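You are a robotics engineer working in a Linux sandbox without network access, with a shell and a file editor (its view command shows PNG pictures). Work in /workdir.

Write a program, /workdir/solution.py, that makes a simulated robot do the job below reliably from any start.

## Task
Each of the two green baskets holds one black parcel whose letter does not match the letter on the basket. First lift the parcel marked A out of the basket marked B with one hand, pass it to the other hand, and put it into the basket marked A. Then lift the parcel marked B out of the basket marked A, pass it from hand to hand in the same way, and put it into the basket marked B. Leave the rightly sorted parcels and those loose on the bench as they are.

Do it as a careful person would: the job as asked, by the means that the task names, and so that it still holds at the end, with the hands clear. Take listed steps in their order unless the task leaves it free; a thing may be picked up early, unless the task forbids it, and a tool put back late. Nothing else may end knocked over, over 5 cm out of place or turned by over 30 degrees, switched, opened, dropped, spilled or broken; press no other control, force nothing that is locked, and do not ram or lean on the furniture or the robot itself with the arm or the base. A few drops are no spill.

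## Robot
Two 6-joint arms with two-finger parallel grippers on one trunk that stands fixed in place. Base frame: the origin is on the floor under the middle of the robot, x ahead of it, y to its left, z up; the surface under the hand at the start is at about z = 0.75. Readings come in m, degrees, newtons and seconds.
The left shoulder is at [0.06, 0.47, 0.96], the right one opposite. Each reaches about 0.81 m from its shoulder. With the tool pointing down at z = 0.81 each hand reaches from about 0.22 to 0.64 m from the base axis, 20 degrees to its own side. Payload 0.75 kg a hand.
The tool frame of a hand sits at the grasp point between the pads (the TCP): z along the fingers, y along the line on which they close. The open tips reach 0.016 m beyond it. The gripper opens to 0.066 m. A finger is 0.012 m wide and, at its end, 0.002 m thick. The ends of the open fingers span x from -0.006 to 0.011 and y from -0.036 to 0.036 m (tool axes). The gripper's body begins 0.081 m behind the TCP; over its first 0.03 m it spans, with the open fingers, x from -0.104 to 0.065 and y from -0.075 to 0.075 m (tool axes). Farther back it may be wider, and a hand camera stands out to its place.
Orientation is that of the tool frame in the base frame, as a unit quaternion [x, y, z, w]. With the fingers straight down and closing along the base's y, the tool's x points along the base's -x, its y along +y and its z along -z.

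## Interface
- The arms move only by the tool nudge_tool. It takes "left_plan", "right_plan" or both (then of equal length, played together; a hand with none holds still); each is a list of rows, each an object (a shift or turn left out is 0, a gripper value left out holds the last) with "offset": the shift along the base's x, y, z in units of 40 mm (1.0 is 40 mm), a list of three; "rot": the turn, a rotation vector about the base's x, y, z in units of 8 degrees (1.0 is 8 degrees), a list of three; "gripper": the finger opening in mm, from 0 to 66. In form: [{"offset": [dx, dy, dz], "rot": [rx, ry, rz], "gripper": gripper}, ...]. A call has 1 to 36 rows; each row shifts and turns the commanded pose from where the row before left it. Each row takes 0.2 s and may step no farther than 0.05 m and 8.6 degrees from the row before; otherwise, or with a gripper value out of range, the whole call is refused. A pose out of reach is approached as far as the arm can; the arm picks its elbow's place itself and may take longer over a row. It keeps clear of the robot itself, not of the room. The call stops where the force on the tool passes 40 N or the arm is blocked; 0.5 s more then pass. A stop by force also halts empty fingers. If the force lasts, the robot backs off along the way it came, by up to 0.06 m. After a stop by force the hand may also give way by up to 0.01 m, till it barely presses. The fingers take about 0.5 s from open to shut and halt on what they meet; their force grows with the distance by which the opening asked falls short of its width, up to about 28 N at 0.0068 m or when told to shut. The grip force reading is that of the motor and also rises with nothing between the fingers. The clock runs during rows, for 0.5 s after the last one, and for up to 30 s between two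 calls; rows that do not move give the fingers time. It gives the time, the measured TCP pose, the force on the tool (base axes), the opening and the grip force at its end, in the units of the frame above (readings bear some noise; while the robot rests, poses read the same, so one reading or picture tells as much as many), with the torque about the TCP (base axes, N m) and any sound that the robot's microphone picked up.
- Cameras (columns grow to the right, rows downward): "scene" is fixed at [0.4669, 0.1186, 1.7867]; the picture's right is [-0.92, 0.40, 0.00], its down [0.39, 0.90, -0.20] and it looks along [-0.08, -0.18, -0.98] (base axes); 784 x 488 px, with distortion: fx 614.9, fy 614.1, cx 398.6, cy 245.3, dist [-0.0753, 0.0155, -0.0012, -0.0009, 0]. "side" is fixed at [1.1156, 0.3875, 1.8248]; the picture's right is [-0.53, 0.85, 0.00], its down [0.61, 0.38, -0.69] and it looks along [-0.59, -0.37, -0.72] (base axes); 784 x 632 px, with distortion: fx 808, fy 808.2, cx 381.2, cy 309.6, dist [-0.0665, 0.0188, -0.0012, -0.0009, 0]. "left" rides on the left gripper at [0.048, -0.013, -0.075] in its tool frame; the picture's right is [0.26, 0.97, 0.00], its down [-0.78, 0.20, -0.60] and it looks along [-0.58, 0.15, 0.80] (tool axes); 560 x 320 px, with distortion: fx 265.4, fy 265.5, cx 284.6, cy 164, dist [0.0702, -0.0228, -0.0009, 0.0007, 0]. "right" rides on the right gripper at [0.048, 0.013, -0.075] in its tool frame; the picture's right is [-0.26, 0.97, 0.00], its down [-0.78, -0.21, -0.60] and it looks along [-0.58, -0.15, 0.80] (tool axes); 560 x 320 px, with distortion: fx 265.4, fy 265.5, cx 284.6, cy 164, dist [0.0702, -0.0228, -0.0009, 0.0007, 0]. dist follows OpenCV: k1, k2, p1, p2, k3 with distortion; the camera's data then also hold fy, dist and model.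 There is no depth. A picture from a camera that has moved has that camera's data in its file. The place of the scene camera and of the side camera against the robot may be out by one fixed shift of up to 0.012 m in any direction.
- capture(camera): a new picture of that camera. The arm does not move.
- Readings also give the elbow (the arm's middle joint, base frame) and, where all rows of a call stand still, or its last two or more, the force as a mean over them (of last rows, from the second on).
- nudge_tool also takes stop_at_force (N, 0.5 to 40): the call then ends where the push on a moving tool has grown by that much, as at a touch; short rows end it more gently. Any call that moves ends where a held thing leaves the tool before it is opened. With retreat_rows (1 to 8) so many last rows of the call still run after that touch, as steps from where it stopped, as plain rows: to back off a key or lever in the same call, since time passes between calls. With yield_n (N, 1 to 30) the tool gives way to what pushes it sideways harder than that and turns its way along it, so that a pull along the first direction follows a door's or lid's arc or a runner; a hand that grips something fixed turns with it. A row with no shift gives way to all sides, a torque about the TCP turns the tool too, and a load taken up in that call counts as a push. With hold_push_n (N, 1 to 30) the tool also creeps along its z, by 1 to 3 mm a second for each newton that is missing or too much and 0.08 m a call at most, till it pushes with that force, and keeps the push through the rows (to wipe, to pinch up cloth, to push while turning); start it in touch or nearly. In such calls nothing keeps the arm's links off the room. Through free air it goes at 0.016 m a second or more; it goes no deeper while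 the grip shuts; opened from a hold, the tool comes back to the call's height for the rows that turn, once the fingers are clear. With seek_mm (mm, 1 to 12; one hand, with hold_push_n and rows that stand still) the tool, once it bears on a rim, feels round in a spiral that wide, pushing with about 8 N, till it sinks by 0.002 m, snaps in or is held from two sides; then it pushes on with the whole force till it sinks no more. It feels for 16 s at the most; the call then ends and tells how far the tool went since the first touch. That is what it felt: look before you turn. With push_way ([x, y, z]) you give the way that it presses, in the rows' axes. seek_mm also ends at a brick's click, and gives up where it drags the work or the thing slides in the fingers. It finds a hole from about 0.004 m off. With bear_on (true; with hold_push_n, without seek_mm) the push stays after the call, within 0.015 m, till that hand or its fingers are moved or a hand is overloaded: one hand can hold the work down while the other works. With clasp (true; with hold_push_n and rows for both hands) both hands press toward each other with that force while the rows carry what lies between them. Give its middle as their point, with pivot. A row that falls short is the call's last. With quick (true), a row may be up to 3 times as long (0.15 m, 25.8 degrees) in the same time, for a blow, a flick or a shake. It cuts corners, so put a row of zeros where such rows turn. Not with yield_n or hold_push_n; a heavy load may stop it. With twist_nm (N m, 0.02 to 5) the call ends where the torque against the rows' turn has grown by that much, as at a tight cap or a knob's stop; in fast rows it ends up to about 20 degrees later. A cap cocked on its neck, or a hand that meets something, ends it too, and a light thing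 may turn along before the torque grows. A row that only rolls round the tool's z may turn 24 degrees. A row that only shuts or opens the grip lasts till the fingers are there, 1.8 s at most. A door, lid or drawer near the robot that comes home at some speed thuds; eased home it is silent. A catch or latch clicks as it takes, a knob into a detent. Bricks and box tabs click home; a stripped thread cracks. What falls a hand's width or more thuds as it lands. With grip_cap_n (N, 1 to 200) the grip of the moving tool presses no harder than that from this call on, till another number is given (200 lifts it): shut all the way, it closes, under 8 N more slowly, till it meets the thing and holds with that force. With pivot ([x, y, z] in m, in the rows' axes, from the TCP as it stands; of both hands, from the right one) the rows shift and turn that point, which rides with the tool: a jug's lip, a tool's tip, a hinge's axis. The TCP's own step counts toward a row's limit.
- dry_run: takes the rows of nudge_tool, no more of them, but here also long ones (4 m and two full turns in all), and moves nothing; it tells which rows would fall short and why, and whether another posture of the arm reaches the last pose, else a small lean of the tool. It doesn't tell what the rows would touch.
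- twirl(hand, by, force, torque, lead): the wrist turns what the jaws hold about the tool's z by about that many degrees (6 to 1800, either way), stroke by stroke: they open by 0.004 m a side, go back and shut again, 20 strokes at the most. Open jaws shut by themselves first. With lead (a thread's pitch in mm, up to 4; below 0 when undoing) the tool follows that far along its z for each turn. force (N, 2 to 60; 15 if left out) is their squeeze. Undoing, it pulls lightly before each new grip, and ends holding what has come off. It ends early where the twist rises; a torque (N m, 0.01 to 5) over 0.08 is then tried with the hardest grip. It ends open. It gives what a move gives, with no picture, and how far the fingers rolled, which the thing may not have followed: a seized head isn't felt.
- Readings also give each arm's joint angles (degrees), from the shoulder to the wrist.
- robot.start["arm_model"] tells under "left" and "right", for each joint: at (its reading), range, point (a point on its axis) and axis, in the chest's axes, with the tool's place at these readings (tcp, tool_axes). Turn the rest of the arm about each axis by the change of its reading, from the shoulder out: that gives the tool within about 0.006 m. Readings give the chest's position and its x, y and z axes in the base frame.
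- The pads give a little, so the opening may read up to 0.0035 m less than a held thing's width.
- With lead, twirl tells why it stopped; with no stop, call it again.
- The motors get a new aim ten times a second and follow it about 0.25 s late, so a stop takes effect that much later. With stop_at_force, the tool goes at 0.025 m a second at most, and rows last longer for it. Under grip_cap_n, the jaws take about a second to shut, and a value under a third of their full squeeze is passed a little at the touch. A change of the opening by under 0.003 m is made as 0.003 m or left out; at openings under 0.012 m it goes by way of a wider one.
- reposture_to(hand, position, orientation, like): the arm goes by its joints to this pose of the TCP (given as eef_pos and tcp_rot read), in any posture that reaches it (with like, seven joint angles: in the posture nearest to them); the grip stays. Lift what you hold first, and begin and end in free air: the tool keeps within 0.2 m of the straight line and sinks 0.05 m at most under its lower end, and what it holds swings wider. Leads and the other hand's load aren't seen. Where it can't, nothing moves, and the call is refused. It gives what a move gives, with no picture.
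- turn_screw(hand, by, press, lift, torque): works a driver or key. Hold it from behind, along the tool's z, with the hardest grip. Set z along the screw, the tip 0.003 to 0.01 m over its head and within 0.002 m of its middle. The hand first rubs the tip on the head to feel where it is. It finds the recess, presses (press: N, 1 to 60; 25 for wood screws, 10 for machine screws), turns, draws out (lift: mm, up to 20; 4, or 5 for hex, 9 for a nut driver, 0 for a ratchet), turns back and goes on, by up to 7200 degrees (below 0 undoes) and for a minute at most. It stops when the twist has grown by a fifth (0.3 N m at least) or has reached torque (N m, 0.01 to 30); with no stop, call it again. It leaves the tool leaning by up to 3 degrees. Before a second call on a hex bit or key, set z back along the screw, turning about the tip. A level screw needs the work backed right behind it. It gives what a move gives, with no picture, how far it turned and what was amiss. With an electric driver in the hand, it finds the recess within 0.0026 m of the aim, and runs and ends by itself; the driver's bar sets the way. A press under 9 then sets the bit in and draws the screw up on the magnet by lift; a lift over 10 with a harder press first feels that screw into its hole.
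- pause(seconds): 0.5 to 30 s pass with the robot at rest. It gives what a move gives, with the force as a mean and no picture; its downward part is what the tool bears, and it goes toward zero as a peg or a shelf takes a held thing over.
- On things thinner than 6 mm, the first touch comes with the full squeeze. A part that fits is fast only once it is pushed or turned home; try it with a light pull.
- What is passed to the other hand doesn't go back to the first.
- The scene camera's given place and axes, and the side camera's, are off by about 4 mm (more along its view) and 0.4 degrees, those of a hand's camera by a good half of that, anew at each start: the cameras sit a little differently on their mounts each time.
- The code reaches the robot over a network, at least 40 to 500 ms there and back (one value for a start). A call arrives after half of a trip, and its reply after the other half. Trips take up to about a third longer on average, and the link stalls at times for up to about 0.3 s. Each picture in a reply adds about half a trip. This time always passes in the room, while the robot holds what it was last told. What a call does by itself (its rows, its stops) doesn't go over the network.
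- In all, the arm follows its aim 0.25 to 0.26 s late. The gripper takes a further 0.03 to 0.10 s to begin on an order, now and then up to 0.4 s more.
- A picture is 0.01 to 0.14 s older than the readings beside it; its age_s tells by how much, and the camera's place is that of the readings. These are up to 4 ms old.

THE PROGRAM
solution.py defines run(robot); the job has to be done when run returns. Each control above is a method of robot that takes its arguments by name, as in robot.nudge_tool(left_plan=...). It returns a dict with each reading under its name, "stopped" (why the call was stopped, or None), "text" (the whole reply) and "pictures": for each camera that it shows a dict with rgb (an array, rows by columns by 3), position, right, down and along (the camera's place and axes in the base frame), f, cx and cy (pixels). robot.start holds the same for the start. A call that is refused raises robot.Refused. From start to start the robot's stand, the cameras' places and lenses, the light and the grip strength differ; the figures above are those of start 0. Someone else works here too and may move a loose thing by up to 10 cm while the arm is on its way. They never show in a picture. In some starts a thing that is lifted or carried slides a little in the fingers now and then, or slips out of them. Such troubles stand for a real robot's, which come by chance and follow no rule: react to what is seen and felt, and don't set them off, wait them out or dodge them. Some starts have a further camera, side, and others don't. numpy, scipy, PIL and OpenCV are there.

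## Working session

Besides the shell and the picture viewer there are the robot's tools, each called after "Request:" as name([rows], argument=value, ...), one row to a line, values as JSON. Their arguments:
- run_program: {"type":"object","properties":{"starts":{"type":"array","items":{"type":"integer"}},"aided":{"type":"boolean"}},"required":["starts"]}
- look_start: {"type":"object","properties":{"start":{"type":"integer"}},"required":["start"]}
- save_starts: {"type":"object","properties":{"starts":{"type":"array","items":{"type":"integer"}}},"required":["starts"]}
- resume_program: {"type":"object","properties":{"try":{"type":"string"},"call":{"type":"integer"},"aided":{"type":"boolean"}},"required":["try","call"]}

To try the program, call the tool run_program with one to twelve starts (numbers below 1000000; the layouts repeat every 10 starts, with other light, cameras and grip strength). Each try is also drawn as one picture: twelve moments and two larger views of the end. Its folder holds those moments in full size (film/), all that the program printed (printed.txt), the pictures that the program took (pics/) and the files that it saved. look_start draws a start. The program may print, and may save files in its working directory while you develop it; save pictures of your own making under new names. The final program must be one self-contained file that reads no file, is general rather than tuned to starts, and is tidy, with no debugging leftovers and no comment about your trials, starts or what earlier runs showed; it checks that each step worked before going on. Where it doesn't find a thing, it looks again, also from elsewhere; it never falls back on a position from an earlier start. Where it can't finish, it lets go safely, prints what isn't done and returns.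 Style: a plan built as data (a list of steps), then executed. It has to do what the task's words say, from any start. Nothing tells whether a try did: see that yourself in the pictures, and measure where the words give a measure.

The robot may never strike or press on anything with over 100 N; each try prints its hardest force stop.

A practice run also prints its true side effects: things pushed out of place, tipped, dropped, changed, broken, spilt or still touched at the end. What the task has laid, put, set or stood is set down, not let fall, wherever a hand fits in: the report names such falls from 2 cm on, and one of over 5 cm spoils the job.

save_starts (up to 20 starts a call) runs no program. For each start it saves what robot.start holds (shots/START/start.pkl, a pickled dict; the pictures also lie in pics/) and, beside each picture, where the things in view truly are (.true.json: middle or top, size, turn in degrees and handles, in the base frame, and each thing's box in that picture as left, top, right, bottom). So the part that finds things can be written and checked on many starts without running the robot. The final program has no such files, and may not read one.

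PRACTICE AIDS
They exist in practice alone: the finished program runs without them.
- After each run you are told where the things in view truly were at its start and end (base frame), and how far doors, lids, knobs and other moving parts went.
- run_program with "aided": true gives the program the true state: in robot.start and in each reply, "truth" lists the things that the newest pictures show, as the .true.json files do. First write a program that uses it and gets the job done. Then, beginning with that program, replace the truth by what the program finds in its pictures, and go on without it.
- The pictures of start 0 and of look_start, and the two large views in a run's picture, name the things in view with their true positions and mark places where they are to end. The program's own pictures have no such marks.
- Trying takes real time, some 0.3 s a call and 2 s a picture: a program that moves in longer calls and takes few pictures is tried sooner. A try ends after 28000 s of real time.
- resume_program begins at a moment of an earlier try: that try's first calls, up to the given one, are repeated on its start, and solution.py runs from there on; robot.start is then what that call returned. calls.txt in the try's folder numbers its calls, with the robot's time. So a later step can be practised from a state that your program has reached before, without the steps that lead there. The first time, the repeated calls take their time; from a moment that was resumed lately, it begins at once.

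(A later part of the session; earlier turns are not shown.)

```bash
cd /workdir && cat parts/p2_arms.py
```

```text
# ---------------------------------------------------------------- arms

DOWN = np.diag([-1.0, 1.0, -1.0])
FULL_OPENING = 0.066


def hand_parts(opening):
    """Corners of the convex parts of a hand in its tool frame; the two fingers come first."""
    finger = [(x, opening / 2 + y, z)
              for z, back, front, thick in ((0.016, -0.006, 0.011, 0.002), (0.0, -0.011, 0.014, 0.008),
                                            (-0.04, -0.027, 0.027, 0.026), (-0.07, -0.028, 0.028, 0.028))
              for x in (back, front) for y in (0.0, thick)]
    return [np.array(finger), np.array(finger) * (1, -1, 1),
            box_corners((-0.017, -0.076, -0.099), (0.021, 0.076, -0.077)),
            box_corners((0.02, -0.024, -0.097), (0.066, 0.024, -0.075)),
            box_corners((-0.113, -0.026, -0.139), (-0.02, 0.026, -0.098)),
            box_corners((-0.036, -0.03, -0.2), (0.025, 0.03, -0.097))]


class Arm(Frame):
    """One arm. As a frame it is the hand's true pose: the reading with its estimated error."""

    FRICTION = np.array([0.19, 1.15, 0.42, 0.18, 0.26, 0.26]) * DEG
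    ERROR = spread_of(4, 2.5)
    REACH = 0.58  # from shoulder to wrist; in a straighter arm, joint friction reads as a large force

    def __init__(self, belief, name, start):
        super().__init__(belief, None, np.eye(4), self.ERROR)
        model, self.name = start["arm_model"][name], name
        chest = rigid(start["chest position"], np.transpose(start["chest axes"]))
        self.moving = [i for i, (low, high) in enumerate(model["range"]) if high > low]
        self.home = np.array(model["at"])[self.moving] * DEG
        self.points = apply(chest, np.array(model["point"])[self.moving])
        self.axes = unit(np.array(model["axis"])[self.moving] @ chest[:3, :3].T)
        self.tool = chest @ rigid(model["tcp"], turn(turn_of(np.transpose(model["tool_axes"]))))
        self.shoulder = self.points[1]
        chain = [self.shoulder, self.points[2], self.points[4], self.tool[:3, 3]]
        self.upper, self.fore, self.hand = np.linalg.norm(np.diff(chain, axis=0), axis=1)
        self.side = np.sign(self.shoulder[1])
        self.slack, self.lag = np.zeros(6), np.zeros(6)
        self.camera = None
        self.read(start)

    def forward(self, joints):
        """Tool pose and Jacobian."""
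        pose, axes, points = np.eye(4), [], []
        for axis, point, angle in zip(self.axes, self.points, joints - self.home):
            axes.append(pose[:3, :3] @ axis)
            points.append(pose[:3, :3] @ point + pose[:3, 3])
            rotation = turn(axis * angle)
            pose = pose @ rigid(point - rotation @ point, rotation)
        pose = pose @ self.tool
        return pose, np.c_[np.cross(axes, pose[:3, 3] - points), axes].T

    def solve(self, goal, joints):
        for _ in range(20):
            pose, jacobian = self.forward(joints)
            miss = np.r_[goal[:3, 3] - pose[:3, 3], turn_of(goal[:3, :3] @ pose[:3, :3].T)]
            if np.abs(miss).max() < 2e-5:
                break
            joints = joints + np.linalg.solve(jacobian.T @ jacobian + 1e-5 * np.eye(6), jacobian.T @ miss)
        return joints

    def read(self, reply):
        self.base = rigid(reply[self.name + "_eef_pos"],
                          Rotation.from_quat(reply[self.name + "_tcp_rot"]).as_matrix())
        self.joints = self.solve(self.base, np.array(reply[self.name + "_joint angles"])[self.moving] * DEG)
        self.opening, self.elbow = reply[self.name + "_opening"], np.array(reply[self.name + "_elbow"])

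    def wrist(self, poses):
        return poses[..., :3, 3] - self.hand * poses[..., :3, 2]

    def within_reach(self, pose):
        """The pose, drawn toward the shoulder if it lies too far from it."""
        offset = self.wrist(pose) - self.shoulder
        return shifted(pose, -unit(offset) * max(np.linalg.norm(offset) - self.REACH - 0.003, 0))

    def margin(self, poses):
        """How well poses lie within the reach and the wrist's ranges, in metres (below 0: outside)."""
        offset = self.wrist(poses) - self.shoulder
        span, way = np.linalg.norm(offset, axis=-1), unit(offset)
        bend = np.arccos(np.clip((span ** 2 + self.fore ** 2 - self.upper ** 2) / (2 * span * self.fore), -1, 1))
        forearm = way * np.cos(bend)[..., None] + np.cross(unit(np.cross(UP, way)), way) * np.sin(bend)[..., None]
        pitch = np.arccos(np.clip(np.sum(forearm * poses[..., :3, 2], -1), -1, 1))
        roll = np.arccos(np.clip(np.sum(unit(np.cross(forearm, poses[..., :3, 2])) * poses[..., :3, 1], -1), -1, 1))
        angles = np.minimum.reduce([pitch - 15 * DEG, 120 * DEG - pitch, 162 * DEG - roll])
        return np.minimum.reduce([self.REACH - span, span - 0.2, 0.1 * angles])

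    def route(self, goals, step):
        """Joint angles row by row through the goals; the wrist rolls the way that its range allows."""
        route, start = [self.joints], self.base
        for goal in goals:
            swing = np.cross(start[:3, 2], goal[:3, 2])
            swing = unit(swing) * np.arctan2(np.linalg.norm(swing), start[:3, 2] @ goal[:3, 2])
            twist = turn_of((turn(swing) @ start[:3, :3]).T @ goal[:3, :3])[2]
            for twist in (twist, twist - np.sign(twist) * 2 * np.pi):
                count = int(max(np.linalg.norm(goal[:3, 3] - start[:3, 3]) / step,
                                np.hypot(np.linalg.norm(swing), twist) / (6.5 * DEG))) + 1
                leg = [route[-1]]
                for part in np.arange(1, count + 1) / count:
                    rotation = turn(swing * part) @ start[:3, :3] @ turn(UP * twist * part)
                    wrist = self.wrist(start) * (1 - part) + self.wrist(goal) * part
                    leg.append(self.solve(rigid(wrist + self.hand * rotation[:, 2], rotation), leg[-1]))
                if abs(leg[-1][5]) < np.pi:
                    break
            route, start = route + leg[1:], goal
        return route[1:]

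    def rows(self, route):
        """Rows along a route; each joint is led by the play that its friction takes up."""
        slack, anchor, rows = self.slack.copy(), self.joints.copy(), []
        last = self.forward(self.joints + slack)[0]
        for joints in route:
            turning = np.abs(joints - anchor) > 0.12 * DEG
            slack[turning] = (np.sign(joints - anchor) * self.FRICTION)[turning]
            anchor[turning] = joints[turning]
            pose = self.forward(joints + slack)[0]
            rows.append(row_between(last, pose))
            last = pose
        self.aim = route[-1] + slack, slack
        return rows

    def arrive(self, reply):
        """Take the readings after a move and keep track of how far the command is ahead of the joints."""
        joints, pose = self.joints, self.base
        self.read(reply)
        aim, lead = self.aim
        self.slack = np.clip(aim - self.joints, -self.FRICTION, self.FRICTION)
        carried = (self.joints - joints) * np.sign(lead) > 0.4 * DEG
        self.slack[carried] = lead[carried]
        self.lag = aim - self.joints - self.slack
        if reply["stopped"]:
            self.slack, self.lag = np.zeros(6), np.zeros(6)
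        moved = np.linalg.norm(self.base[:3, 3] - pose[:3, 3]) + 0.2 * np.linalg.norm(self.joints - joints)
        self.belief.forget(self.slots, self.ERROR, keep=np.exp(-moved / 0.6))

    def parts(self):
        """Corners of the convex parts of the whole arm in the base frame."""
        cube = box_corners((-0.045,) * 3, (0.045,) * 3)
        links = (self.shoulder, self.elbow), (self.elbow, self.wrist(self.base))
        return ([apply(self.pose(), part) for part in hand_parts(self.opening)]
                + [np.vstack([cube + one, cube + other]) for one, other in links])


def row_between(start, end):
    shift, rotation = end[:3, 3] - start[:3, 3], turn_of(end[:3, :3] @ start[:3, :3].T)
    shift *= min(1, 0.049 / (np.linalg.norm(shift) + 1e-9))
    rotation *= min(1, 8.5 * DEG / (np.linalg.norm(rotation) + 1e-9))
    return {"offset": (shift / 0.04).tolist(), "rot": (rotation / (8 * DEG)).tolist()}


class Mover:
    """Sends moves to the robot and keeps the arms' readings up to date."""

    def __init__(self, robot, arms):
        self.robot, self.arms = robot, arms

    def call(self, plans, moving=()):
        try:
            reply = self.robot.nudge_tool(**{arm.name + "_plan": rows for arm, rows in plans.items()})
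        except self.robot.Refused as refusal:
            raise Trouble(f"the move was refused: {refusal}") from refusal
        for arm in self.arms:
            arm.arrive(reply) if arm in moving else arm.read(reply)
        return reply["stopped"]

    def follow(self, readings, step):
        """Take each arm through its list of poses, given as they would be read."""
        routes = {arm: arm.route(poses, step) for arm, poses in readings.items()}
        count = max(map(len, routes.values()))
        for first in range(0, count, 36):
            rows = range(first, min(first + 36, count))
            stopped = self.call({arm: arm.rows([route[min(row, len(route) - 1)] for row in rows])
                                 for arm, route in routes.items()}, routes)
            if stopped:
                raise Trouble(stopped)

    def move(self, goals, step=0.03, within=0.012):
        """Take each hand through its list of true poses and correct where it came to rest."""
        readings = {arm: [arm.within_reach(pose @ inverse(arm.pose()) @ arm.base) for pose in poses]
                    for arm, poses in goals.items()}
        for _ in range(3):
            self.follow(readings, step)
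            readings = {arm: poses[-1:] for arm, poses in readings.items()
                        if np.linalg.norm(arm.base[:3, 3] - poses[-1][:3, 3]) > within}
            if not readings:
                break

    def relax(self, arm):
        """Take back the part of the command with which the hand presses on something."""
        rest = arm.joints + arm.slack
        self.call({arm: [row_between(arm.forward(rest + arm.lag)[0], arm.forward(rest)[0])]})
        arm.lag = np.zeros(6)

    def grip(self, arm, opening):
        self.call({arm: [{"gripper": float(np.clip(opening, 0, FULL_OPENING) * 1000)}] * 3})
```

```bash
cd /workdir && cat parts/p3_vision.py
```

```text
# ---------------------------------------------------------------- pictures

CELL = 0.004
GRID = np.moveaxis(np.mgrid[0.08:0.9:CELL, -0.66:0.66:CELL, 0:1], 0, -1)[:, :, 0]
PAPER_CELL = 0.0005
HOLE_STEPS = 15


def disc(diameter):
    return cv2.getStructuringElement(cv2.MORPH_ELLIPSE, (int(diameter) | 1,) * 2)


def opened(mask, diameter):
    return cv2.morphologyEx(mask.astype(np.uint8), cv2.MORPH_OPEN, disc(diameter), borderValue=0)


def closed(mask, diameter):
    return cv2.morphologyEx(mask.astype(np.uint8), cv2.MORPH_CLOSE, disc(diameter))


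def blobs(mask):
    """The connected parts of a mask, largest first."""
    count, labels, stats, _ = cv2.connectedComponentsWithStats(mask.astype(np.uint8))
    return [labels == i for i in sorted(range(1, count), key=lambda i: -stats[i, cv2.CC_STAT_AREA])]


def colour_maps(rgb):
    """Per pixel: how green it is, how much like a parcel (black 1, white 0.5, green 0), and how bright."""
    image = cv2.GaussianBlur(rgb.astype(np.float32), (0, 0), 0.6)
    red, green, blue = image.transpose(2, 0, 1)
    vivid = (green > 1.25 * red + 4) & (green > 1.25 * blue + 4)
    pale = ~vivid & (image.min(2) > 0.65 * image.max(2)) & (green > np.median(green))
    if pale.sum() > 200:
        cast = np.median(image[pale], 0)
        image *= cast.mean() / cast
    red, green, blue = image.transpose(2, 0, 1)
    excess = green - (red + blue) / 2
    level = np.median(green[vivid]) if vivid.sum() > 1000 else 0.7 * np.percentile(green, 85)
    full = np.median(excess[vivid]) if vivid.sum() > 1000 else level / 2
    greenness = ramp(excess / full, 0.12, 0.7) * ramp(excess / (green + 1), 0.05, 0.15)
    brightness = image.mean(2) / level
    return {"green": greenness, "bright": brightness,
            "parcel": (1 - greenness) * (1 - ramp(brightness, 0.45, 0.95) / 2)}


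class View:
    """A picture and its camera. Pixels that may show the robot are not a number."""

    def __init__(self, picture, frame, robot_parts):
        self.frame, self.lens = frame, picture.get("dist", [0.0] * 5)
        self.focal = np.array([picture["f"], picture.get("fy", picture["f"])])
        self.centre = np.array([picture["cx"], picture["cy"]])
        self.maps = {name: image.astype(np.float32) for name, image in colour_maps(picture["rgb"]).items()}
        hidden = self.cover(robot_parts, 15)
        for image in self.maps.values():
            image[hidden] = np.nan

    def cover(self, parts, brush=1):
        """The pixels that convex parts cover."""
        mask, shares = np.zeros(self.maps["green"].shape, np.uint8), np.linspace(0, 1, 6)[:, None, None, None]
        for part in parts:
            pixels = self.pixels((shares * part[:, None] + (1 - shares) * part).reshape(-1, 3))
            pixels = np.rint(pixels[~np.isnan(pixels[:, 0])]).astype(np.int32)
            if len(pixels):
                cv2.fillConvexPoly(mask, cv2.convexHull(pixels), 1)
        return cv2.dilate(mask, disc(brush)) > 0

    def eye(self):
        return self.frame.pose()[:3, 3]

    def pixels(self, points, state=None):
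        pose = self.frame.pose(state)
        local = (points - pose[:3, 3]) @ pose[:3, :3]
        depth = np.where(local[..., 2] > 0.005, local[..., 2], np.nan)
        x, y = local[..., 0] / depth, local[..., 1] / depth
        k1, k2, p1, p2, k3 = self.lens
        squared = np.minimum(x * x + y * y, 2.0)
        radial = 1 + squared * (k1 + squared * (k2 + squared * k3))
        return self.centre + self.focal * np.stack([x * radial + 2 * p1 * x * y + p2 * (squared + 2 * x * x),
                                                    y * radial + 2 * p2 * x * y + p1 * (squared + 2 * y * y)], -1)

    def pixel_size(self, points):
        return np.linalg.norm(points - self.eye(), axis=-1) / self.focal[0]

    def at(self, name, pixels, blur=0.0):
        image = cv2.GaussianBlur(self.maps[name], (int(3 * blur) | 1,) * 2, blur) if blur else self.maps[name]
        return cv2.remap(image, np.clip(np.nan_to_num(pixels, nan=-9), -9, 9999).astype(np.float32), None,
                         cv2.INTER_LINEAR, borderMode=cv2.BORDER_CONSTANT, borderValue=np.nan)

    def on(self, name, points):
        return self.at(name, self.pixels(points))


def best_rectangle(evidence, size, allowed):
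    """Score and pose of the rectangle on GRID with most evidence inside it and least around it."""
    reach = int((np.hypot(*size[:2]) / 2 + 0.02) / CELL)
    offsets = np.dstack(np.mgrid[-reach:reach + 1, -reach:reach + 1]) * CELL
    best = -np.inf, np.eye(4)
    for angle in np.arange(-90, 90, 4) * DEG:
        distance = box_distance(offsets @ turn(UP * angle)[:2, :2], np.array(size[:2]) / 2, size[1] / 8)
        inside, around = distance < 0, (distance > 0.004) & (distance < 0.014)
        kernel = (inside / inside.sum() - 0.5 * around / around.sum()).astype(np.float32)
        score = cv2.filter2D(np.nan_to_num(evidence).astype(np.float32), -1, kernel, borderType=cv2.BORDER_CONSTANT)
        cell = np.unravel_index(np.argmax(np.where(allowed, score, -np.inf)), score.shape)
        if score[cell] > best[0]:
            best = score[cell], rigid(GRID[cell], turn(UP * angle))
    return best


# ---------------------------------------------------------------- letters

def normalised_ink(ink, angle=0.0):
    """Ink with its shift, size and slant taken out, as a unit vector."""
    rows, columns = np.nonzero(ink)
    points, weights = np.c_[columns, rows], ink[rows, columns]
    values, axes = np.linalg.eigh(np.cov(points.T, aweights=weights))
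    white = (points - np.average(points, 0, weights)) @ (axes / np.sqrt(values + 1e-6)) @ axes.T
    image = np.histogram2d(*(white @ turn(UP * angle)[:2, :2]).T, 40, [(-3, 3)] * 2, weights=weights)[0]
    image = cv2.GaussianBlur(image, (0, 0), 1.3) - cv2.GaussianBlur(image, (0, 0), 4)
    return unit(image.ravel())


def letter_templates():
    """Each letter in a few hands, at all turns."""
    arc = np.linspace(0, np.pi, 15)
    bowl = np.c_[np.sin(arc) ** 0.8, (1 - np.cos(arc)) / 2]
    strokes = {"A": [[[(0, 1), (0.5, 0), (1, 1)], [(start, bar), (1 - start, bar)]]
                     for bar in (0.55, 0.68) for start in (0.05, 0.22)],
               "B": [[[(spine, 0), (spine, 1)], [(0, 0), *(bowl * (top - notch, waist) + (notch, 0))],
                      [*(bowl * (1 - notch, 1 - waist) + (notch, waist)), (0, 1)]]
                     for waist in (0.42, 0.52) for top in (0.75, 0.95)
                     for spine in (0, 0.17) for notch in (0.15, 0.38)]}
    templates, angles = {}, np.arange(0, 360, 8) * DEG
    for letter, shapes in strokes.items():
        inks = [cv2.polylines(np.zeros((80, 80), np.uint8), [np.int32(np.array(line) * 60 + 10) for line in shape],
                              False, 1, 4).astype(float) for shape in shapes]
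        templates[letter] = np.array([normalised_ink(ink, angle) for ink in inks for angle in angles])
    return templates


TEMPLATES = letter_templates()


def read_letter(view, origin, right, down):
    """Evidence for an A (below 0: for a B) on the paper within origin +- right +- down, and the paper's middle."""
    across, along = (np.linspace(-1, 1, int(2 * np.linalg.norm(side) / PAPER_CELL)) for side in (right, down))
    points = origin + across[None, :, None] * right + along[:, None, None] * down
    bright, green = view.on("bright", points), view.on("green", points)
    pale = np.where(green < 0.3, bright, 0)
    papers = blobs(opened(closed(pale > max(0.7 * np.percentile(pale, 97), 0.7), 7), 15))
    if not papers or papers[0].sum() * PAPER_CELL ** 2 < 0.0004:
        return 0.0, None
    paper = np.zeros(pale.shape, np.uint8)
    cv2.fillConvexPoly(paper, cv2.convexHull(cv2.findNonZero(papers[0].astype(np.uint8))), 1)
    middle, grain = points[paper > 0].mean(0), view.pixel_size(origin)
    if np.isnan(bright[cv2.dilate(paper, disc(7)) > 0]).any():
        return 0.0, middle
    bright = np.nan_to_num(bright)
    blank = cv2.morphologyEx(bright, cv2.MORPH_CLOSE, disc(19))
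    ink = (1 - bright / np.maximum(blank, 0.1)) * cv2.erode(paper, disc(3 + 4 * grain / PAPER_CELL))
    strokes = blobs(closed(ink > max(0.3 * ink.max(), 0.04), 5))
    if not strokes or strokes[0].sum() < 60:
        return 0.0, middle
    seen = normalised_ink(np.maximum(ink, 0) * strokes[0])
    like_a, like_b = ((TEMPLATES[letter] @ seen).max() for letter in "AB")
    facing = abs(unit(np.cross(right, down)) @ unit(origin - view.eye()))
    return (like_a - like_b) * ramp(max(like_a, like_b), 0.5, 0.7) * min(1, 0.001 * facing / grain), middle


# ---------------------------------------------------------------- what the pictures tell

class Outline:
    """The visible part of a body's outline in a view, and how it shifts with the estimate."""

    def __init__(self, world, view, body):
        self.view, self.body, eye, state = view, body, view.eye(), world.belief.mean
        self.map, self.held = "green" if body in world.baskets else "parcel", body.parent in world.arms
        weights, normals = body.outline(eye)
        points = weights @ body.vertices()
        seen = ~np.isnan(view.on(self.map, points[None])[0]) & ~world.screened(body, eye, points)
        weights, normals, points = weights[seen], normals[seen], points[seen]
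        self.pixels, self.grain = view.pixels(points), view.pixel_size(points)
        along = unit(view.pixels(points + 1e-4 * np.cross(normals, unit(points - eye))) - self.pixels)
        self.normals = along[:, ::-1] * (1, -1)
        self.normals *= np.sign(np.sum(self.normals * (view.pixels(points + 1e-4 * normals) - self.pixels), 1))[:, None]
        self.jacobian = np.zeros((len(points), 2, len(state)))
        for slot in set(body.depends_on() + view.frame.depends_on()) if len(points) else ():
            if world.belief.cov[slot, slot] > 0:
                nudged = state + 1e-5 * (np.arange(len(state)) == slot)
                self.jacobian[:, :, slot] = (view.pixels(weights @ body.vertices(nudged), nudged) - self.pixels) / 1e-5
        self.across = np.einsum("ni,nis->ns", self.normals, self.jacobian)

    def contrast(self, changes, width):
        """For each change of the estimate: how much the picture falls off across the outline."""
        pixels = self.pixels + np.moveaxis(self.jacobian @ changes.T, 2, 0)
        inner, outer = (self.view.at(self.map, pixels + side * width * self.normals, width / 2) for side in (-1, 1))
        return np.nansum(inner - outer, 1) / self.body.SAMPLES

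    def edges(self, reach):
        """Distance (pixels) from each point to the strongest edge nearby, and that edge's strength."""
        step = np.maximum(0.5, 0.0005 / self.grain)[:, None]
        offsets = np.arange(-reach - 20, reach + 7) * step
        pixels = self.pixels[:, None] + offsets[..., None] * self.normals[:, None]
        profile = self.view.at(self.map, pixels)
        blank, profile = np.isnan(profile), np.nan_to_num(profile, nan=1.0)
        if self.map == "parcel":
            solid = grey_opening(1 - np.nan_to_num(self.view.at("green", pixels)), (1, HOLE_STEPS))
            profile = maximum_filter1d(np.minimum(profile, solid), 7, axis=1, origin=-3)
        windows = sliding_window_view(np.where(blank, np.nan, profile)[:, 14:], 13, axis=1)
        fall = windows @ np.sign(np.arange(6, -7, -1)) / 6
        judged = ~np.isnan(fall[:, reach])
        if self.held:
            against_green = windows[..., 9:].mean(-1) < 0.2
            fall, judged = fall * against_green, judged & against_green.any(1)
        fall, rows = np.nan_to_num(fall), np.arange(len(fall))
        best = np.argmax(fall * np.exp(-0.4 * np.linspace(-1, 1, 2 * reach + 1) ** 2), axis=1)
        return offsets[rows, best + 20], np.where(judged, fall[rows, best], np.nan)


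class World:
    """The model of the bench, refined by each picture."""

    RESTING = spread_of((6, 6, 0.5), (0.5, 0.5, 6))
    TUMBLED = spread_of(5, (8, 6, 6))
    PUSHED = spread_of((14, 14, 0), (0, 0, 5))
    SLIDE, SWING = spread_of((1.5, 0.2, 1.5), (0.3, 1, 0.3)), 5 * DEG
    MISJUDGED = (0.005, 0.005, 0.003, 0.001)

    def __init__(self, start):
        self.belief = Belief()
        self.bench = Frame(self.belief, None, rigid(UP * BENCH_HEIGHT), spread_of((0, 0, 8), 0))
        self.arms = [Arm(self.belief, name, start) for name in HANDS]
        self.baskets, self.parcels, self.cameras = [], [], {}
        for name, picture in start["pictures"].items():
            axes = turn(turn_of(np.transpose([picture["right"], picture["down"], picture["along"]])))
            pose, arm = rigid(picture["position"], axes), dict(zip(HANDS, self.arms)).get(name)
            if arm:
                self.cameras[name] = arm.camera = Frame(self.belief, arm, inverse(arm.base) @ pose, spread_of(1.5, 0.3))
            else:
                self.cameras[name] = Frame(self.belief, None, pose, spread_of(7, 0.4))

    def view(self, name, picture):
        parts = [arm.parts()[:2] if arm.name == name else arm.parts() for arm in self.arms]
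        return View(picture, self.cameras[name], parts[0] + parts[1])

    def floor(self):
        return self.bench.pose()[2, 3] + Basket.FLOOR

    def rim(self):
        return self.bench.pose()[2, 3] + Basket.SIZE[2]

    def basket_of(self, parcel):
        return next((basket for basket in self.baskets if basket.contains(parcel.middle())), None)

    def nearest_basket(self, point):
        return min(self.baskets, key=lambda basket: np.linalg.norm(basket.middle() - point))

    def resting(self):
        return [parcel for parcel in self.parcels if parcel.parent is self.bench]

    def behind_wall(self, basket, eye, points):
        """Which points in a basket are seen through its wall."""
        share = (basket.top() - eye[2]) / np.minimum(points[..., 2:] - eye[2], -1e-6)
        return (share[..., 0] < 1) & (basket.outside(eye + share * (points - eye)) > -0.003)

    def screened(self, body, eye, points):
        """Which points of a body's outline are hidden by something, or have the like of it behind them."""
        screened = np.zeros(len(points), bool)
        for other in self.parcels + (self.baskets if body in self.baskets else []):
            if other is not body and not (body in self.baskets and other in self.resting()):
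                screened |= other.in_line(eye, points, 0.003)
        if body in self.resting() and self.basket_of(body):
            screened |= self.behind_wall(self.basket_of(body), eye, points)
        return screened

    def outlines(self, view, bodies):
        return [outline for outline in (Outline(self, view, body) for body in bodies) if len(outline.pixels) >= 6]

    def align(self, outlines):
        """Shift the estimate, within its uncertainty, to where the outlines roughly meet the picture's edges."""
        values, axes = np.linalg.eigh(self.belief.cov)
        root = axes * np.sqrt(np.maximum(values, 0))
        across = np.vstack([outline.across for outline in outlines]) @ root
        modes = np.linalg.svd(across, full_matrices=False)[2][:6] @ root.T
        middle, spread = np.zeros(len(modes)), np.eye(len(modes)) * 1.5
        for width in (10, 8, 6, 5, 4, 3):
            draws = RANDOM.multivariate_normal(middle, spread, 400)
            score = 40 * sum(outline.contrast(draws @ modes, width) for outline in outlines) - np.sum(draws ** 2, 1) / 2
            elite = draws[np.argsort(-score)[:25]]
            middle, spread = elite.mean(0), np.cov(elite.T) + 0.1 * spread
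        self.belief.mean = self.belief.mean + middle @ modes

    def fit(self, view, bodies):
        """Refine the estimate by the bodies' outlines; gives for each body in view the share of it that matches."""
        belief, prior = self.belief, self.belief.mean.copy()
        outlines, matches, cov = self.outlines(view, bodies), {}, self.belief.cov
        if outlines:
            self.align(outlines)
        for reach, tolerance in ((24, 5), (16, 3), (10, 2), (8, 1.5)):
            information, pull = np.zeros_like(belief.cov), np.zeros_like(prior)
            for outline in self.outlines(view, bodies):
                offsets, strength = outline.edges(reach)
                noise = np.hypot(0.7, 0.001 / outline.grain)
                weights = np.nan_to_num(ramp(strength, 0.2, 0.55)) / (1 + (offsets / noise / tolerance) ** 2)
                weighted = outline.across.T * weights / noise ** 2 * 12 / outline.body.SAMPLES
                information += weighted @ outline.across
                pull += weighted @ (offsets + outline.across @ (belief.mean - prior))
                measured = ~np.isnan(strength)
                if measured.sum() >= 16:
                    matches[outline.body] = np.mean(((strength > 0.2) & (np.abs(offsets) < 3 * noise))[measured])
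            cov = np.linalg.solve(np.eye(len(prior)) + belief.cov @ information, belief.cov)
            belief.mean = prior + cov @ pull
        belief.cov = (cov + cov.T) / 2
        return matches

    def find_baskets(self, view):
        """Set up the two baskets from a view of the whole bench; False if it doesn't show two."""
        evidence = view.on("green", GRID + UP * (BENCH_HEIGHT + Basket.SIZE[2])) - 0.4
        untried, pairs = np.ones(evidence.shape, bool), []
        for _ in range(5):
            score, pose = best_rectangle(evidence, Basket.SIZE, untried)
            local = apply(inverse(pose), GRID)[..., :2]
            beside = box_distance(local, np.array(Basket.SIZE[:2]) * 0.95, 0) > 0
            other_score, other_pose = best_rectangle(evidence, Basket.SIZE, beside)
            pairs.append((min(score, other_score), pose, other_pose))
            untried &= np.linalg.norm(local, axis=-1) > 0.05
        score, *poses = max(pairs, key=lambda pair: pair[0])
        if score < 0.2:
            return False
        self.baskets = [Basket(self.belief, self.bench, pose, spread_of((20, 20, 0), (0, 0, 4)), Basket.SIZE)
                        for pose in poses]
        self.fit(view, self.baskets)
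        return True

    def unexplained(self, view, known):
        """The plane at parcel height, how parcel-like it looks, and where that can't be told or is a known parcel."""
        plane, eye = GRID + UP * (self.floor() + 0.025), view.eye()
        seen = view.on("parcel", plane)
        for basket in self.baskets:
            seen[(basket.outside(plane) < 0.02) & self.behind_wall(basket, eye, plane)] = np.nan
        taken = np.zeros(seen.shape, bool)
        for parcel in known:
            taken |= parcel.in_line(eye, plane.reshape(-1, 3), 0.002).reshape(seen.shape)
        return plane, seen, taken

    def discover(self, view):
        """Add the parcels in the baskets that the view shows whole; gives the places of those that it cuts off."""
        plane, seen, taken = self.unexplained(view, self.parcels)
        within = np.min([basket.outside(plane) for basket in self.baskets], 0) < 0.004
        bright = view.on("bright", plane + 0.012 * UP)
        label = opened(closed((bright > 1.1) & (seen > 0.4), 3), 5) > 0
        solid = opened(closed(opened((seen > 0.42) & within & ~taken, 3), 3), 7)
        cut, known = [], len(self.parcels)
        for blob in blobs(solid):
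            labels = blobs(label & blob) or [blob]
            nearest = np.argmin([cv2.distanceTransform(np.uint8(~one), cv2.DIST_L2, 3) for one in labels], 0)
            parts = [blob & (nearest == index) for index in range(len(labels))]
            for part in parts if min(map(np.sum, parts)) * CELL ** 2 > 0.0035 else [blob]:
                if part.sum() * CELL ** 2 < 0.0012 or np.mean((bright[part] < 1) & (seen[part] > 0.5)) < 0.25:
                    continue
                if np.isnan(seen[(cv2.dilate(part.astype(np.uint8), disc(3)) > 0) & within]).sum() > 6:
                    cut.append(plane[part].mean(0))
                    continue
                middle, size, angle = cv2.minAreaRect(plane[part][:, :2].astype(np.float32))
                pose = rigid((*middle, Basket.FLOOR), turn(UP * (angle + 90 * (size[0] < size[1])) * DEG))
                self.parcels.append(Parcel(self.belief, self.bench, pose, self.RESTING, (max(size), min(size), 0.04)))
        for parcel in self.parcels[known:]:
            self.fit(view, [parcel])
        return cut

    def allow_for_slide(self, parcel, share=1.0):
        """Widen the estimate of a held parcel, most of all by a turn about the line through the pads."""
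        pads = inverse(parcel.local())[:3, 3]
        self.belief.couple(parcel.slots, np.r_[np.cross(pads, (0, 1, 0)), 0, 1, 0] * self.SWING * share)
        self.belief.loosen(parcel.slots, self.SLIDE * share)

    def memory(self):
        return (self.belief.mean.copy(), self.belief.cov.copy(),
                [(parcel, parcel.parent, parcel.base, parcel.nominal) for parcel in self.parcels])

    def recall(self, memory):
        self.belief.mean, self.belief.cov = memory[0].copy(), memory[1].copy()
        for parcel, *values in memory[2]:
            parcel.parent, parcel.base, parcel.nominal = values

    def update(self, view):
        """Refine everything by a view. What matches badly gets a second fit, as moved, slid or misjudged."""
        prior, bodies = self.memory(), self.baskets + self.parcels
        matches = self.fit(view, bodies)
        for body in self.parcels if view.frame.parent else bodies:
            if matches.get(body, 1) >= 0.8:
                continue
            fitted = self.memory()
            place = self.seek(view, body) if body in self.resting() else None
            self.recall(prior)
            if body in self.parcels:
                self.belief.loosen(body.shape_slots, self.MISJUDGED)
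            if place is not None:
                body.attach(self.bench, place, self.RESTING)
            elif body.parent is self.bench:
                self.belief.loosen(body.slots, self.PUSHED)
            else:
                self.allow_for_slide(body, 4)
                self.belief.loosen(body.slots[0], 0.016)
            loosened, second = self.memory(), self.fit(view, bodies)
            if second.get(body, 0) > max(matches.get(body, 0) + 0.12, 0.6):
                prior, matches = loosened, second
            else:
                self.recall(fitted)
        return matches

    def filled(self, view, parcel):
        """The share of a resting parcel's place that isn't bare basket in the view (1 if the view can't tell)."""
        points, basket = apply(parcel.pose(), Parcel.BULK * parcel.size()), self.basket_of(parcel)
        green = view.on("green", points[None])[0]
        green = green[~np.isnan(green) & ~(self.behind_wall(basket, view.eye(), points) if basket else np.False_)]
        return 1 - green.mean() if len(green) > 10 else 1.0

    def seek(self, view, parcel):
        """The pose on a floor nearby in which a parcel best fills a place that no other explains, or None."""
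        plane, seen, taken = self.unexplained(view, [other for other in self.parcels if other is not parcel])
        outside = np.min([basket.outside(plane) for basket in self.baskets], 0)
        evidence = np.where(taken | (outside > 0.004), -0.1, np.minimum(seen, 0.6) / 0.6 - 0.4)
        reach = 0.13 if self.filled(view, parcel) < 0.7 else 0.06
        allowed = (outside < -0.01) & (np.linalg.norm(plane - parcel.middle(), axis=-1) < reach)
        score, pose = best_rectangle(evidence, parcel.size(), allowed)
        return rigid(UP * Basket.FLOOR) @ pose if score > 0.2 else None

    def read_letters(self, view):
        eye = view.eye()
        for parcel in self.resting():
            pose, size = parcel.pose(), parcel.size()
            right, down = pose[:3, 0] * size[0] / 2, -pose[:3, 1] * (size[1] / 2 + 0.002)
            parcel.looks_like_a += read_letter(view, pose[:3, 3] + UP * size[2], right, down)[0]
        for basket in self.baskets:
            pose, size = basket.pose(), basket.size()
            for axis, sign in itertools.product((0, 1), (1, -1)):
                out = sign * pose[:3, axis]
                origin = pose[:3, 3] + out * (size[axis] / 2 - Basket.RIM - 0.008) + UP * 0.68 * size[2]
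                down = -(UP * size[2] + out * Basket.TAPER) * 0.36
                facing = unit(eye - origin) @ (0.2 * UP - out) > 0.2
                if facing and not self.behind_wall(basket, eye, origin[None] - 0.01 * out):
                    evidence, card = read_letter(view, origin, np.cross(out, UP) * (size[1 - axis] / 2 - 0.04), down)
                    basket.looks_like_a += evidence
                    if card is not None:
                        basket.note_card(card, axis, abs(evidence))


class Search:
    """Gathers from several views where in or on the baskets a lost parcel is, however it lies."""

    STEP = 0.005

    def __init__(self, world, parcel):
        self.world, self.parcel, self.views = world, parcel, 0
        corners = np.vstack([basket.vertices() for basket in world.baskets])
        self.low = corners.min(0)
        ticks = (np.arange(low, high, self.STEP) for low, high in zip(self.low, corners.max(0) + 0.06 * UP))
        self.cells = np.stack(np.meshgrid(*ticks, indexing="ij"), -1)
        self.votes = np.zeros(self.cells.shape[:3])

    def add(self, view):
        """Vote for the cells that show something unexplained, and against those that show bare basket."""
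        world, parcel = self.world, self.parcel
        world.parcels.remove(parcel)
        world.update(view)
        known = [other.vertices() for other in world.parcels]
        known += [basket.card_corners() for basket in world.baskets if basket.card is not None]
        telling = view.cover([basket.vertices() for basket in world.baskets]) & ~view.cover(known, 5)
        world.parcels.append(parcel)
        view.maps["vote"] = view.maps["parcel"] * telling - 2 * view.maps["green"]
        votes = np.nan_to_num(view.on("vote", self.cells.reshape(len(self.cells), -1, 3))).reshape(self.votes.shape)
        for basket in world.baskets:
            votes[(basket.outside(self.cells) < 0.01) & world.behind_wall(basket, view.eye(), self.cells)] = 0
        self.votes, self.views = self.votes + votes, self.views + 1

    def evidence(self):
        """The mean vote of each cell, and -2 within walls and other parcels."""
        world, heights = self.world, self.cells[..., 2]
        solid = np.min([basket.outside(self.cells) for basket in world.baskets], 0) > 0.003
        solid &= heights < world.rim() - 0.012
        for other in world.resting():
            if other is not self.parcel:
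                solid |= other.distance(self.cells) < -0.005
        return np.where(solid, -2, self.votes / self.views)

    def likeliest(self):
        """The likeliest place; in doubt a low one near where the parcel last was."""
        way = np.linalg.norm(self.cells - self.parcel.middle(), axis=-1)
        score = uniform_filter(self.evidence(), (7, 7, 5), mode="constant", cval=-2) - 0.5 * way
        return self.cells[np.unravel_index(np.argmax(score), score.shape)]

    def settle(self):
        """Lay the parcel into the pose that fits the votes best; False if none fits well.

        Which of its long faces is up stays open: later pictures share out its width and its height.
        """
        world, parcel, evidence = self.world, self.parcel, self.evidence()
        size = np.r_[parcel.size()[0], np.full(2, parcel.size()[1:].mean())]

        def poses(trials):
            rotation = about(2, trials[:, 3]) @ about(1, trials[:, 4] ** 3) @ about(0, trials[:, 5] ** 3)
            return rigid(trials[:, :3], rotation) @ rigid(-UP * size / 2)

        def cost(trials):
            points = apply(poses(trials), Parcel.BULK * size)
            votes = map_coordinates(evidence, np.moveaxis(points - self.low, -1, 0) / self.STEP, order=1, cval=-2)
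            raised = ramp(points[..., 2].min(1) - world.floor(), 0.003, 0.015)
            return np.abs(trials[:, 4:] ** 3) @ (0.1, 0.1) + 0.04 * raised - votes.mean(1)

        near, reach = np.r_[self.likeliest(), 0, 0, 0], np.array([0.04, 0.04, 0.03, 2, 1.16, 0.93])
        best, price = minimise(cost, near - reach, near + reach, 12000)
        if price > -0.12:
            return False
        parcel.attach(world.bench, inverse(world.bench.pose()) @ poses(best[None])[0], World.TUMBLED)
        parcel.nominal = parcel.nominal + np.r_[size - parcel.size(), 0]
        world.belief.couple(parcel.shape_slots, (0, 0.007, -0.007, 0))
        return True
```

```bash
cd /workdir && cat parts/p4_plan.py
```

```text
# ---------------------------------------------------------------- choosing poses

BETWEEN_HANDS = 42 * DEG
CARRY_GAP = 0.035


def hand_points():
    """Points on a shut hand, and how each shifts with the opening."""
    points, shifts = [], []
    for part, side in zip(hand_parts(0.0), (0.5, -0.5, 0, 0, 0)):
        edges = {tuple(sorted(pair)) for face in ConvexHull(part).simplices for pair in itertools.combinations(face, 2)}
        along = np.vstack([part] + [np.linspace(part[i], part[j], 2 + int(np.linalg.norm(part[i] - part[j]) / 0.008))
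                                    for i, j in sorted(edges)])
        along = along[np.unique(np.round(along / 0.011), axis=0, return_index=True)[1]]
        points.append(along[along[:, 2] > -0.12])
        shifts.append(np.tile((0, side, 0), (len(points[-1]), 1)))
    return np.vstack(points), np.vstack(shifts)


HAND_POINTS, HAND_SHIFTS = hand_points()


def tightness(gap):
    """Near 0 for a gap of 15 mm, 1.6 at a touch, and rising with the overlap."""
    return np.logaddexp(0, (0.004 - gap) / 0.003)


def grip_pose(along, height, pitch, roll=0.0, skew=0.0):
    """A hand in a parcel's frame, its x toward the parcel's x; it leans that way by pitch."""
    rotation = about(2, skew) @ about(0, roll) @ about(1, pitch) @ np.diag([1.0, -1.0, -1.0])
    return rigid(np.stack(np.broadcast_arrays(along, 0.0, height), -1), rotation)


def grip_numbers(grip):
    """The along, height and pitch of a hand's pose in a parcel's frame."""
    return grip[0, 3], grip[2, 3], np.arctan2(-grip[0, 2], -grip[2, 2])


def grip_offset(parcel):
    """How far from its middle each of two hands takes a parcel."""
    length = parcel.size()[0]
    return length / 2 - np.clip((length - 0.066) / 2, 0.012, 0.021)


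class Planner:
    """Searches the model for poses with room around them and within reach."""

    def __init__(self, world):
        self.world = world

    def crowding(self, points, parcel, basket, wide_berth=None):
        """How tight each set of points lies among the walls and the parcels other than the given one."""
        low = points[..., 2] < self.world.rim() + 0.025
        near, gaps = points[low], []
        for one in [basket] if basket else self.world.baskets:
            aside, above = -one.outside(near) if basket else one.outside(near) - one.RIM, near[:, 2] - one.top()
            gaps.append(np.hypot(np.maximum(aside, 0), np.maximum(above, 0)) + np.minimum(np.maximum(aside, above), 0))
            if one.card is not None:
                gaps[-1] = np.minimum(gaps[-1], one.card_distance(near))
        for other in self.world.resting():
            if other is not parcel and self.world.basket_of(other) is basket:
                gaps.append(other.distance(near) - 0.002 - 0.006 * (other is wide_berth))
        table = np.ones((len(gaps),) + low.shape)
        table[:, low] = gaps
        return tightness(table.min(2)).sum(0)

    def hand_cost(self, arm, poses, openings, parcel, basket):
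        points = apply(poses, HAND_POINTS + HAND_SHIFTS * np.reshape(openings, (-1, 1, 1)))
        above_floor = points[..., 2].min(1) - self.world.floor()
        return (self.crowding(points, parcel, basket) + 0.5 * tightness(above_floor + 0.002)
                + 2 * tightness(arm.margin(poses) + 0.01) + tightness(arm.margin(shifted(poses, 0.12 * UP)) + 0.025))

    def carry_lift(self, parcel, pose):
        """The way up that takes a parcel from a pose to where it clears the rims."""
        lowest = apply(pose @ inverse(parcel.pose()), parcel.vertices())[:, 2].min()
        return UP * (self.world.rim() + CARRY_GAP - lowest)

    def viewpoint(self, arm, point, way, distance):
        """A pose from which the hand's camera sees a point from that distance, along about that way."""
        mount, natural = arm.camera.local(), heading(point - arm.shoulder)
        sight = mount[:3, :3] @ unit(np.array([0, -0.3, 1]))

        def poses(trials):
            rotation = turn(trials * (1, 1, 0)) @ about(2, natural + trials[:, 2]) @ DOWN
            return rigid(point - rotation @ (distance * sight + mount[:3, 3]), rotation)

        def cost(trials):
            pose = poses(trials)
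            return (4 * np.sum((pose[:, :3, :3] @ sight - unit(way)) ** 2, 1) + trials ** 2 @ (0.7, 0.7, 0.05)
                    + tightness(arm.margin(pose)) + tightness(pose[:, 2, 3] - self.world.rim() - 0.05))

        return poses(minimise(cost, (-0.6, -0.6, -2), (0.6, 0.6, 2), 600)[0][None])[0]

    def grasp(self, arm, parcel, shunned):
        """Cost, pose in the parcel's frame and opening of the best grip near one end of a resting parcel."""
        (_, width, height), offset, pose = parcel.size(), grip_offset(parcel), parcel.pose()
        basket, level, found = self.world.basket_of(parcel), max(0.024, height - 0.017), []
        low = -offset - 0.008, 0.018, -0.6 - 0.5 * abs(pose[2, 0]), -0.4, -0.25, min(width + 0.006, FULL_OPENING)
        high = min(offset - 0.045, -offset + 0.025), max(height - 0.005, 0.026), 0.3, 0.4, 0.25, FULL_OPENING
        for end in (0, np.pi):
            def grips(trials):
                return rigid(rotation=about(2, end)) @ grip_pose(*trials[:, :5].T)

            def cost(trials):
                along, up, pitch, roll, skew, opening = trials.T
                poses = pose @ grips(trials)
                beside = (opening - width - 0.002 - 0.025 * np.abs(roll) - 0.03 * np.abs(skew)) / 2
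                again = sum(np.linalg.norm(poses[:, :3, 3] - place, axis=1) < 0.015 for place in shunned)
                return (self.hand_cost(arm, poses, opening, parcel, basket) + tightness(beside) + again
                        + ((along + offset) / 0.02) ** 2 + 0.5 * ((up - level) / 0.01) ** 2
                        + 0.3 * ((pitch + 0.15) / 0.3) ** 2 + 0.5 * (roll / 0.2) ** 2 + 0.5 * (skew / 0.15) ** 2)

            best, price = minimise(cost, low, high, 1000)
            found.append((price, grips(best[None])[0], best[5]))
        return min(found, key=lambda one: one[0])

    def second_grip(self, parcel):
        """The other hand's pose, in the frame of a held parcel, at its free end."""
        pitch = np.clip(grip_numbers(inverse(parcel.local()))[2] + BETWEEN_HANDS, 20 * DEG, 65 * DEG)
        return grip_pose(grip_offset(parcel), max(parcel.size()[2] - 0.011, 0.023), pitch)

    def meeting(self, parcel, receiver, source):
        """The pose of a held parcel for the pass: low over the basket that it came from, in reach of both hands."""
        giver, centre = parcel.parent, source.middle()
        toward = heading(receiver.shoulder - giver.shoulder)
        height = source.top() + CARRY_GAP + 0.01

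        def poses(trials):
            return rigid(np.c_[trials[:, :2], np.full(len(trials), height)],
                         about(2, toward + trials[:, 2]) @ about(1, trials[:, 3]))

        def cost(trials):
            pose = poses(trials)
            behind = apply(pose, np.array([(0.03, 0, -0.11)]))
            clutter = sum(tightness(other.distance(behind)[:, 0] / 3 - 0.01) for other in self.world.resting())
            return (0.05 * clutter + 3 * tightness(giver.margin(pose @ inverse(parcel.local())))
                    + 3 * tightness(receiver.margin(pose @ self.second_grip(parcel)))
                    + 0.2 * tightness(-source.outside(pose[:, :3, 3]) - 0.06) + trials[:, 2:] ** 2 @ (2, 4)
                    + 2 * np.linalg.norm(pose[:, :3, 3] - receiver.shoulder, axis=1))

        best = minimise(cost, (*(centre[:2] - 0.2), -0.4, -0.25), (*(centre[:2] + 0.2), 0.4, 0.25), 1000)[0]
        return poses(best[None])[0]

    def landing(self, parcel, numbers, rest=0.0):
        """Poses of a held parcel and its hand while it is laid down.

        numbers holds x, y, heading, roll and the angle by which the parcel's free end hangs lower at first. That end
        touches down, and the parcel then turns in the jaws till it lies flat; rest is the share still to be turned.
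        """
        x, y, angle, roll, dip = np.transpose(numbers)
        (length, width, _), (along, height, pitch) = parcel.size(), grip_numbers(inverse(parcel.local()))
        edge, dip = rigid((-np.copysign(length / 2, along), 0, 0)), -np.sign(along) * dip
        flat = rigid(np.stack([x, y, self.world.floor() + np.abs(np.sin(roll)) * width / 2], -1),
                     about(2, angle) @ about(0, roll))
        pose = flat @ edge @ rigid(rotation=about(1, dip * rest)) @ inverse(edge)
        return pose, pose @ grip_pose(along, height, pitch + dip * (1 - rest))

    def place(self, parcel, basket, opening, shunned, next_parcel, near=None):
        """The numbers for landing, and their cost, of the best free place on a basket's floor."""
        arm, size, centre = parcel.parent, parcel.size(), basket.middle()
        grid = np.array(list(itertools.product(np.linspace(-0.5, 0.5, 7), (-0.5, 0, 0.5), (0.1, 0.9))))
        shell = grid[np.abs(grid[:, :2]).max(1) == 0.5] * (size + (0.008, 0, 0))
        pitch = abs(grip_numbers(inverse(parcel.local()))[2])

        def cost(trials):
            (flat, hand), (dipped, _) = self.landing(parcel, trials), self.landing(parcel, trials, 1.0)
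            points = np.concatenate([apply(flat, shell), apply(dipped, shell)], 1)
            again = sum(np.linalg.norm(trials[:, :2] - place[:2], axis=1) < 0.04 for place in shunned)
            return (0.6 * self.crowding(points, parcel, basket, next_parcel) + again
                    + self.hand_cost(arm, hand, opening, parcel, basket)
                    + 0.4 * (trials[:, 3] / 0.2) ** 2 + 0.5 * trials[:, 4] ** 2)

        natural = heading(arm.pose()[:3, 0]) if near is None else near[2]
        return minimise(cost, (*(centre[:2] - 0.14), natural - np.pi, -0.25, 0),
                        (*(centre[:2] + 0.14), natural + np.pi, 0.25, min(pitch + 0.1, 0.8)), 6000, near)
```

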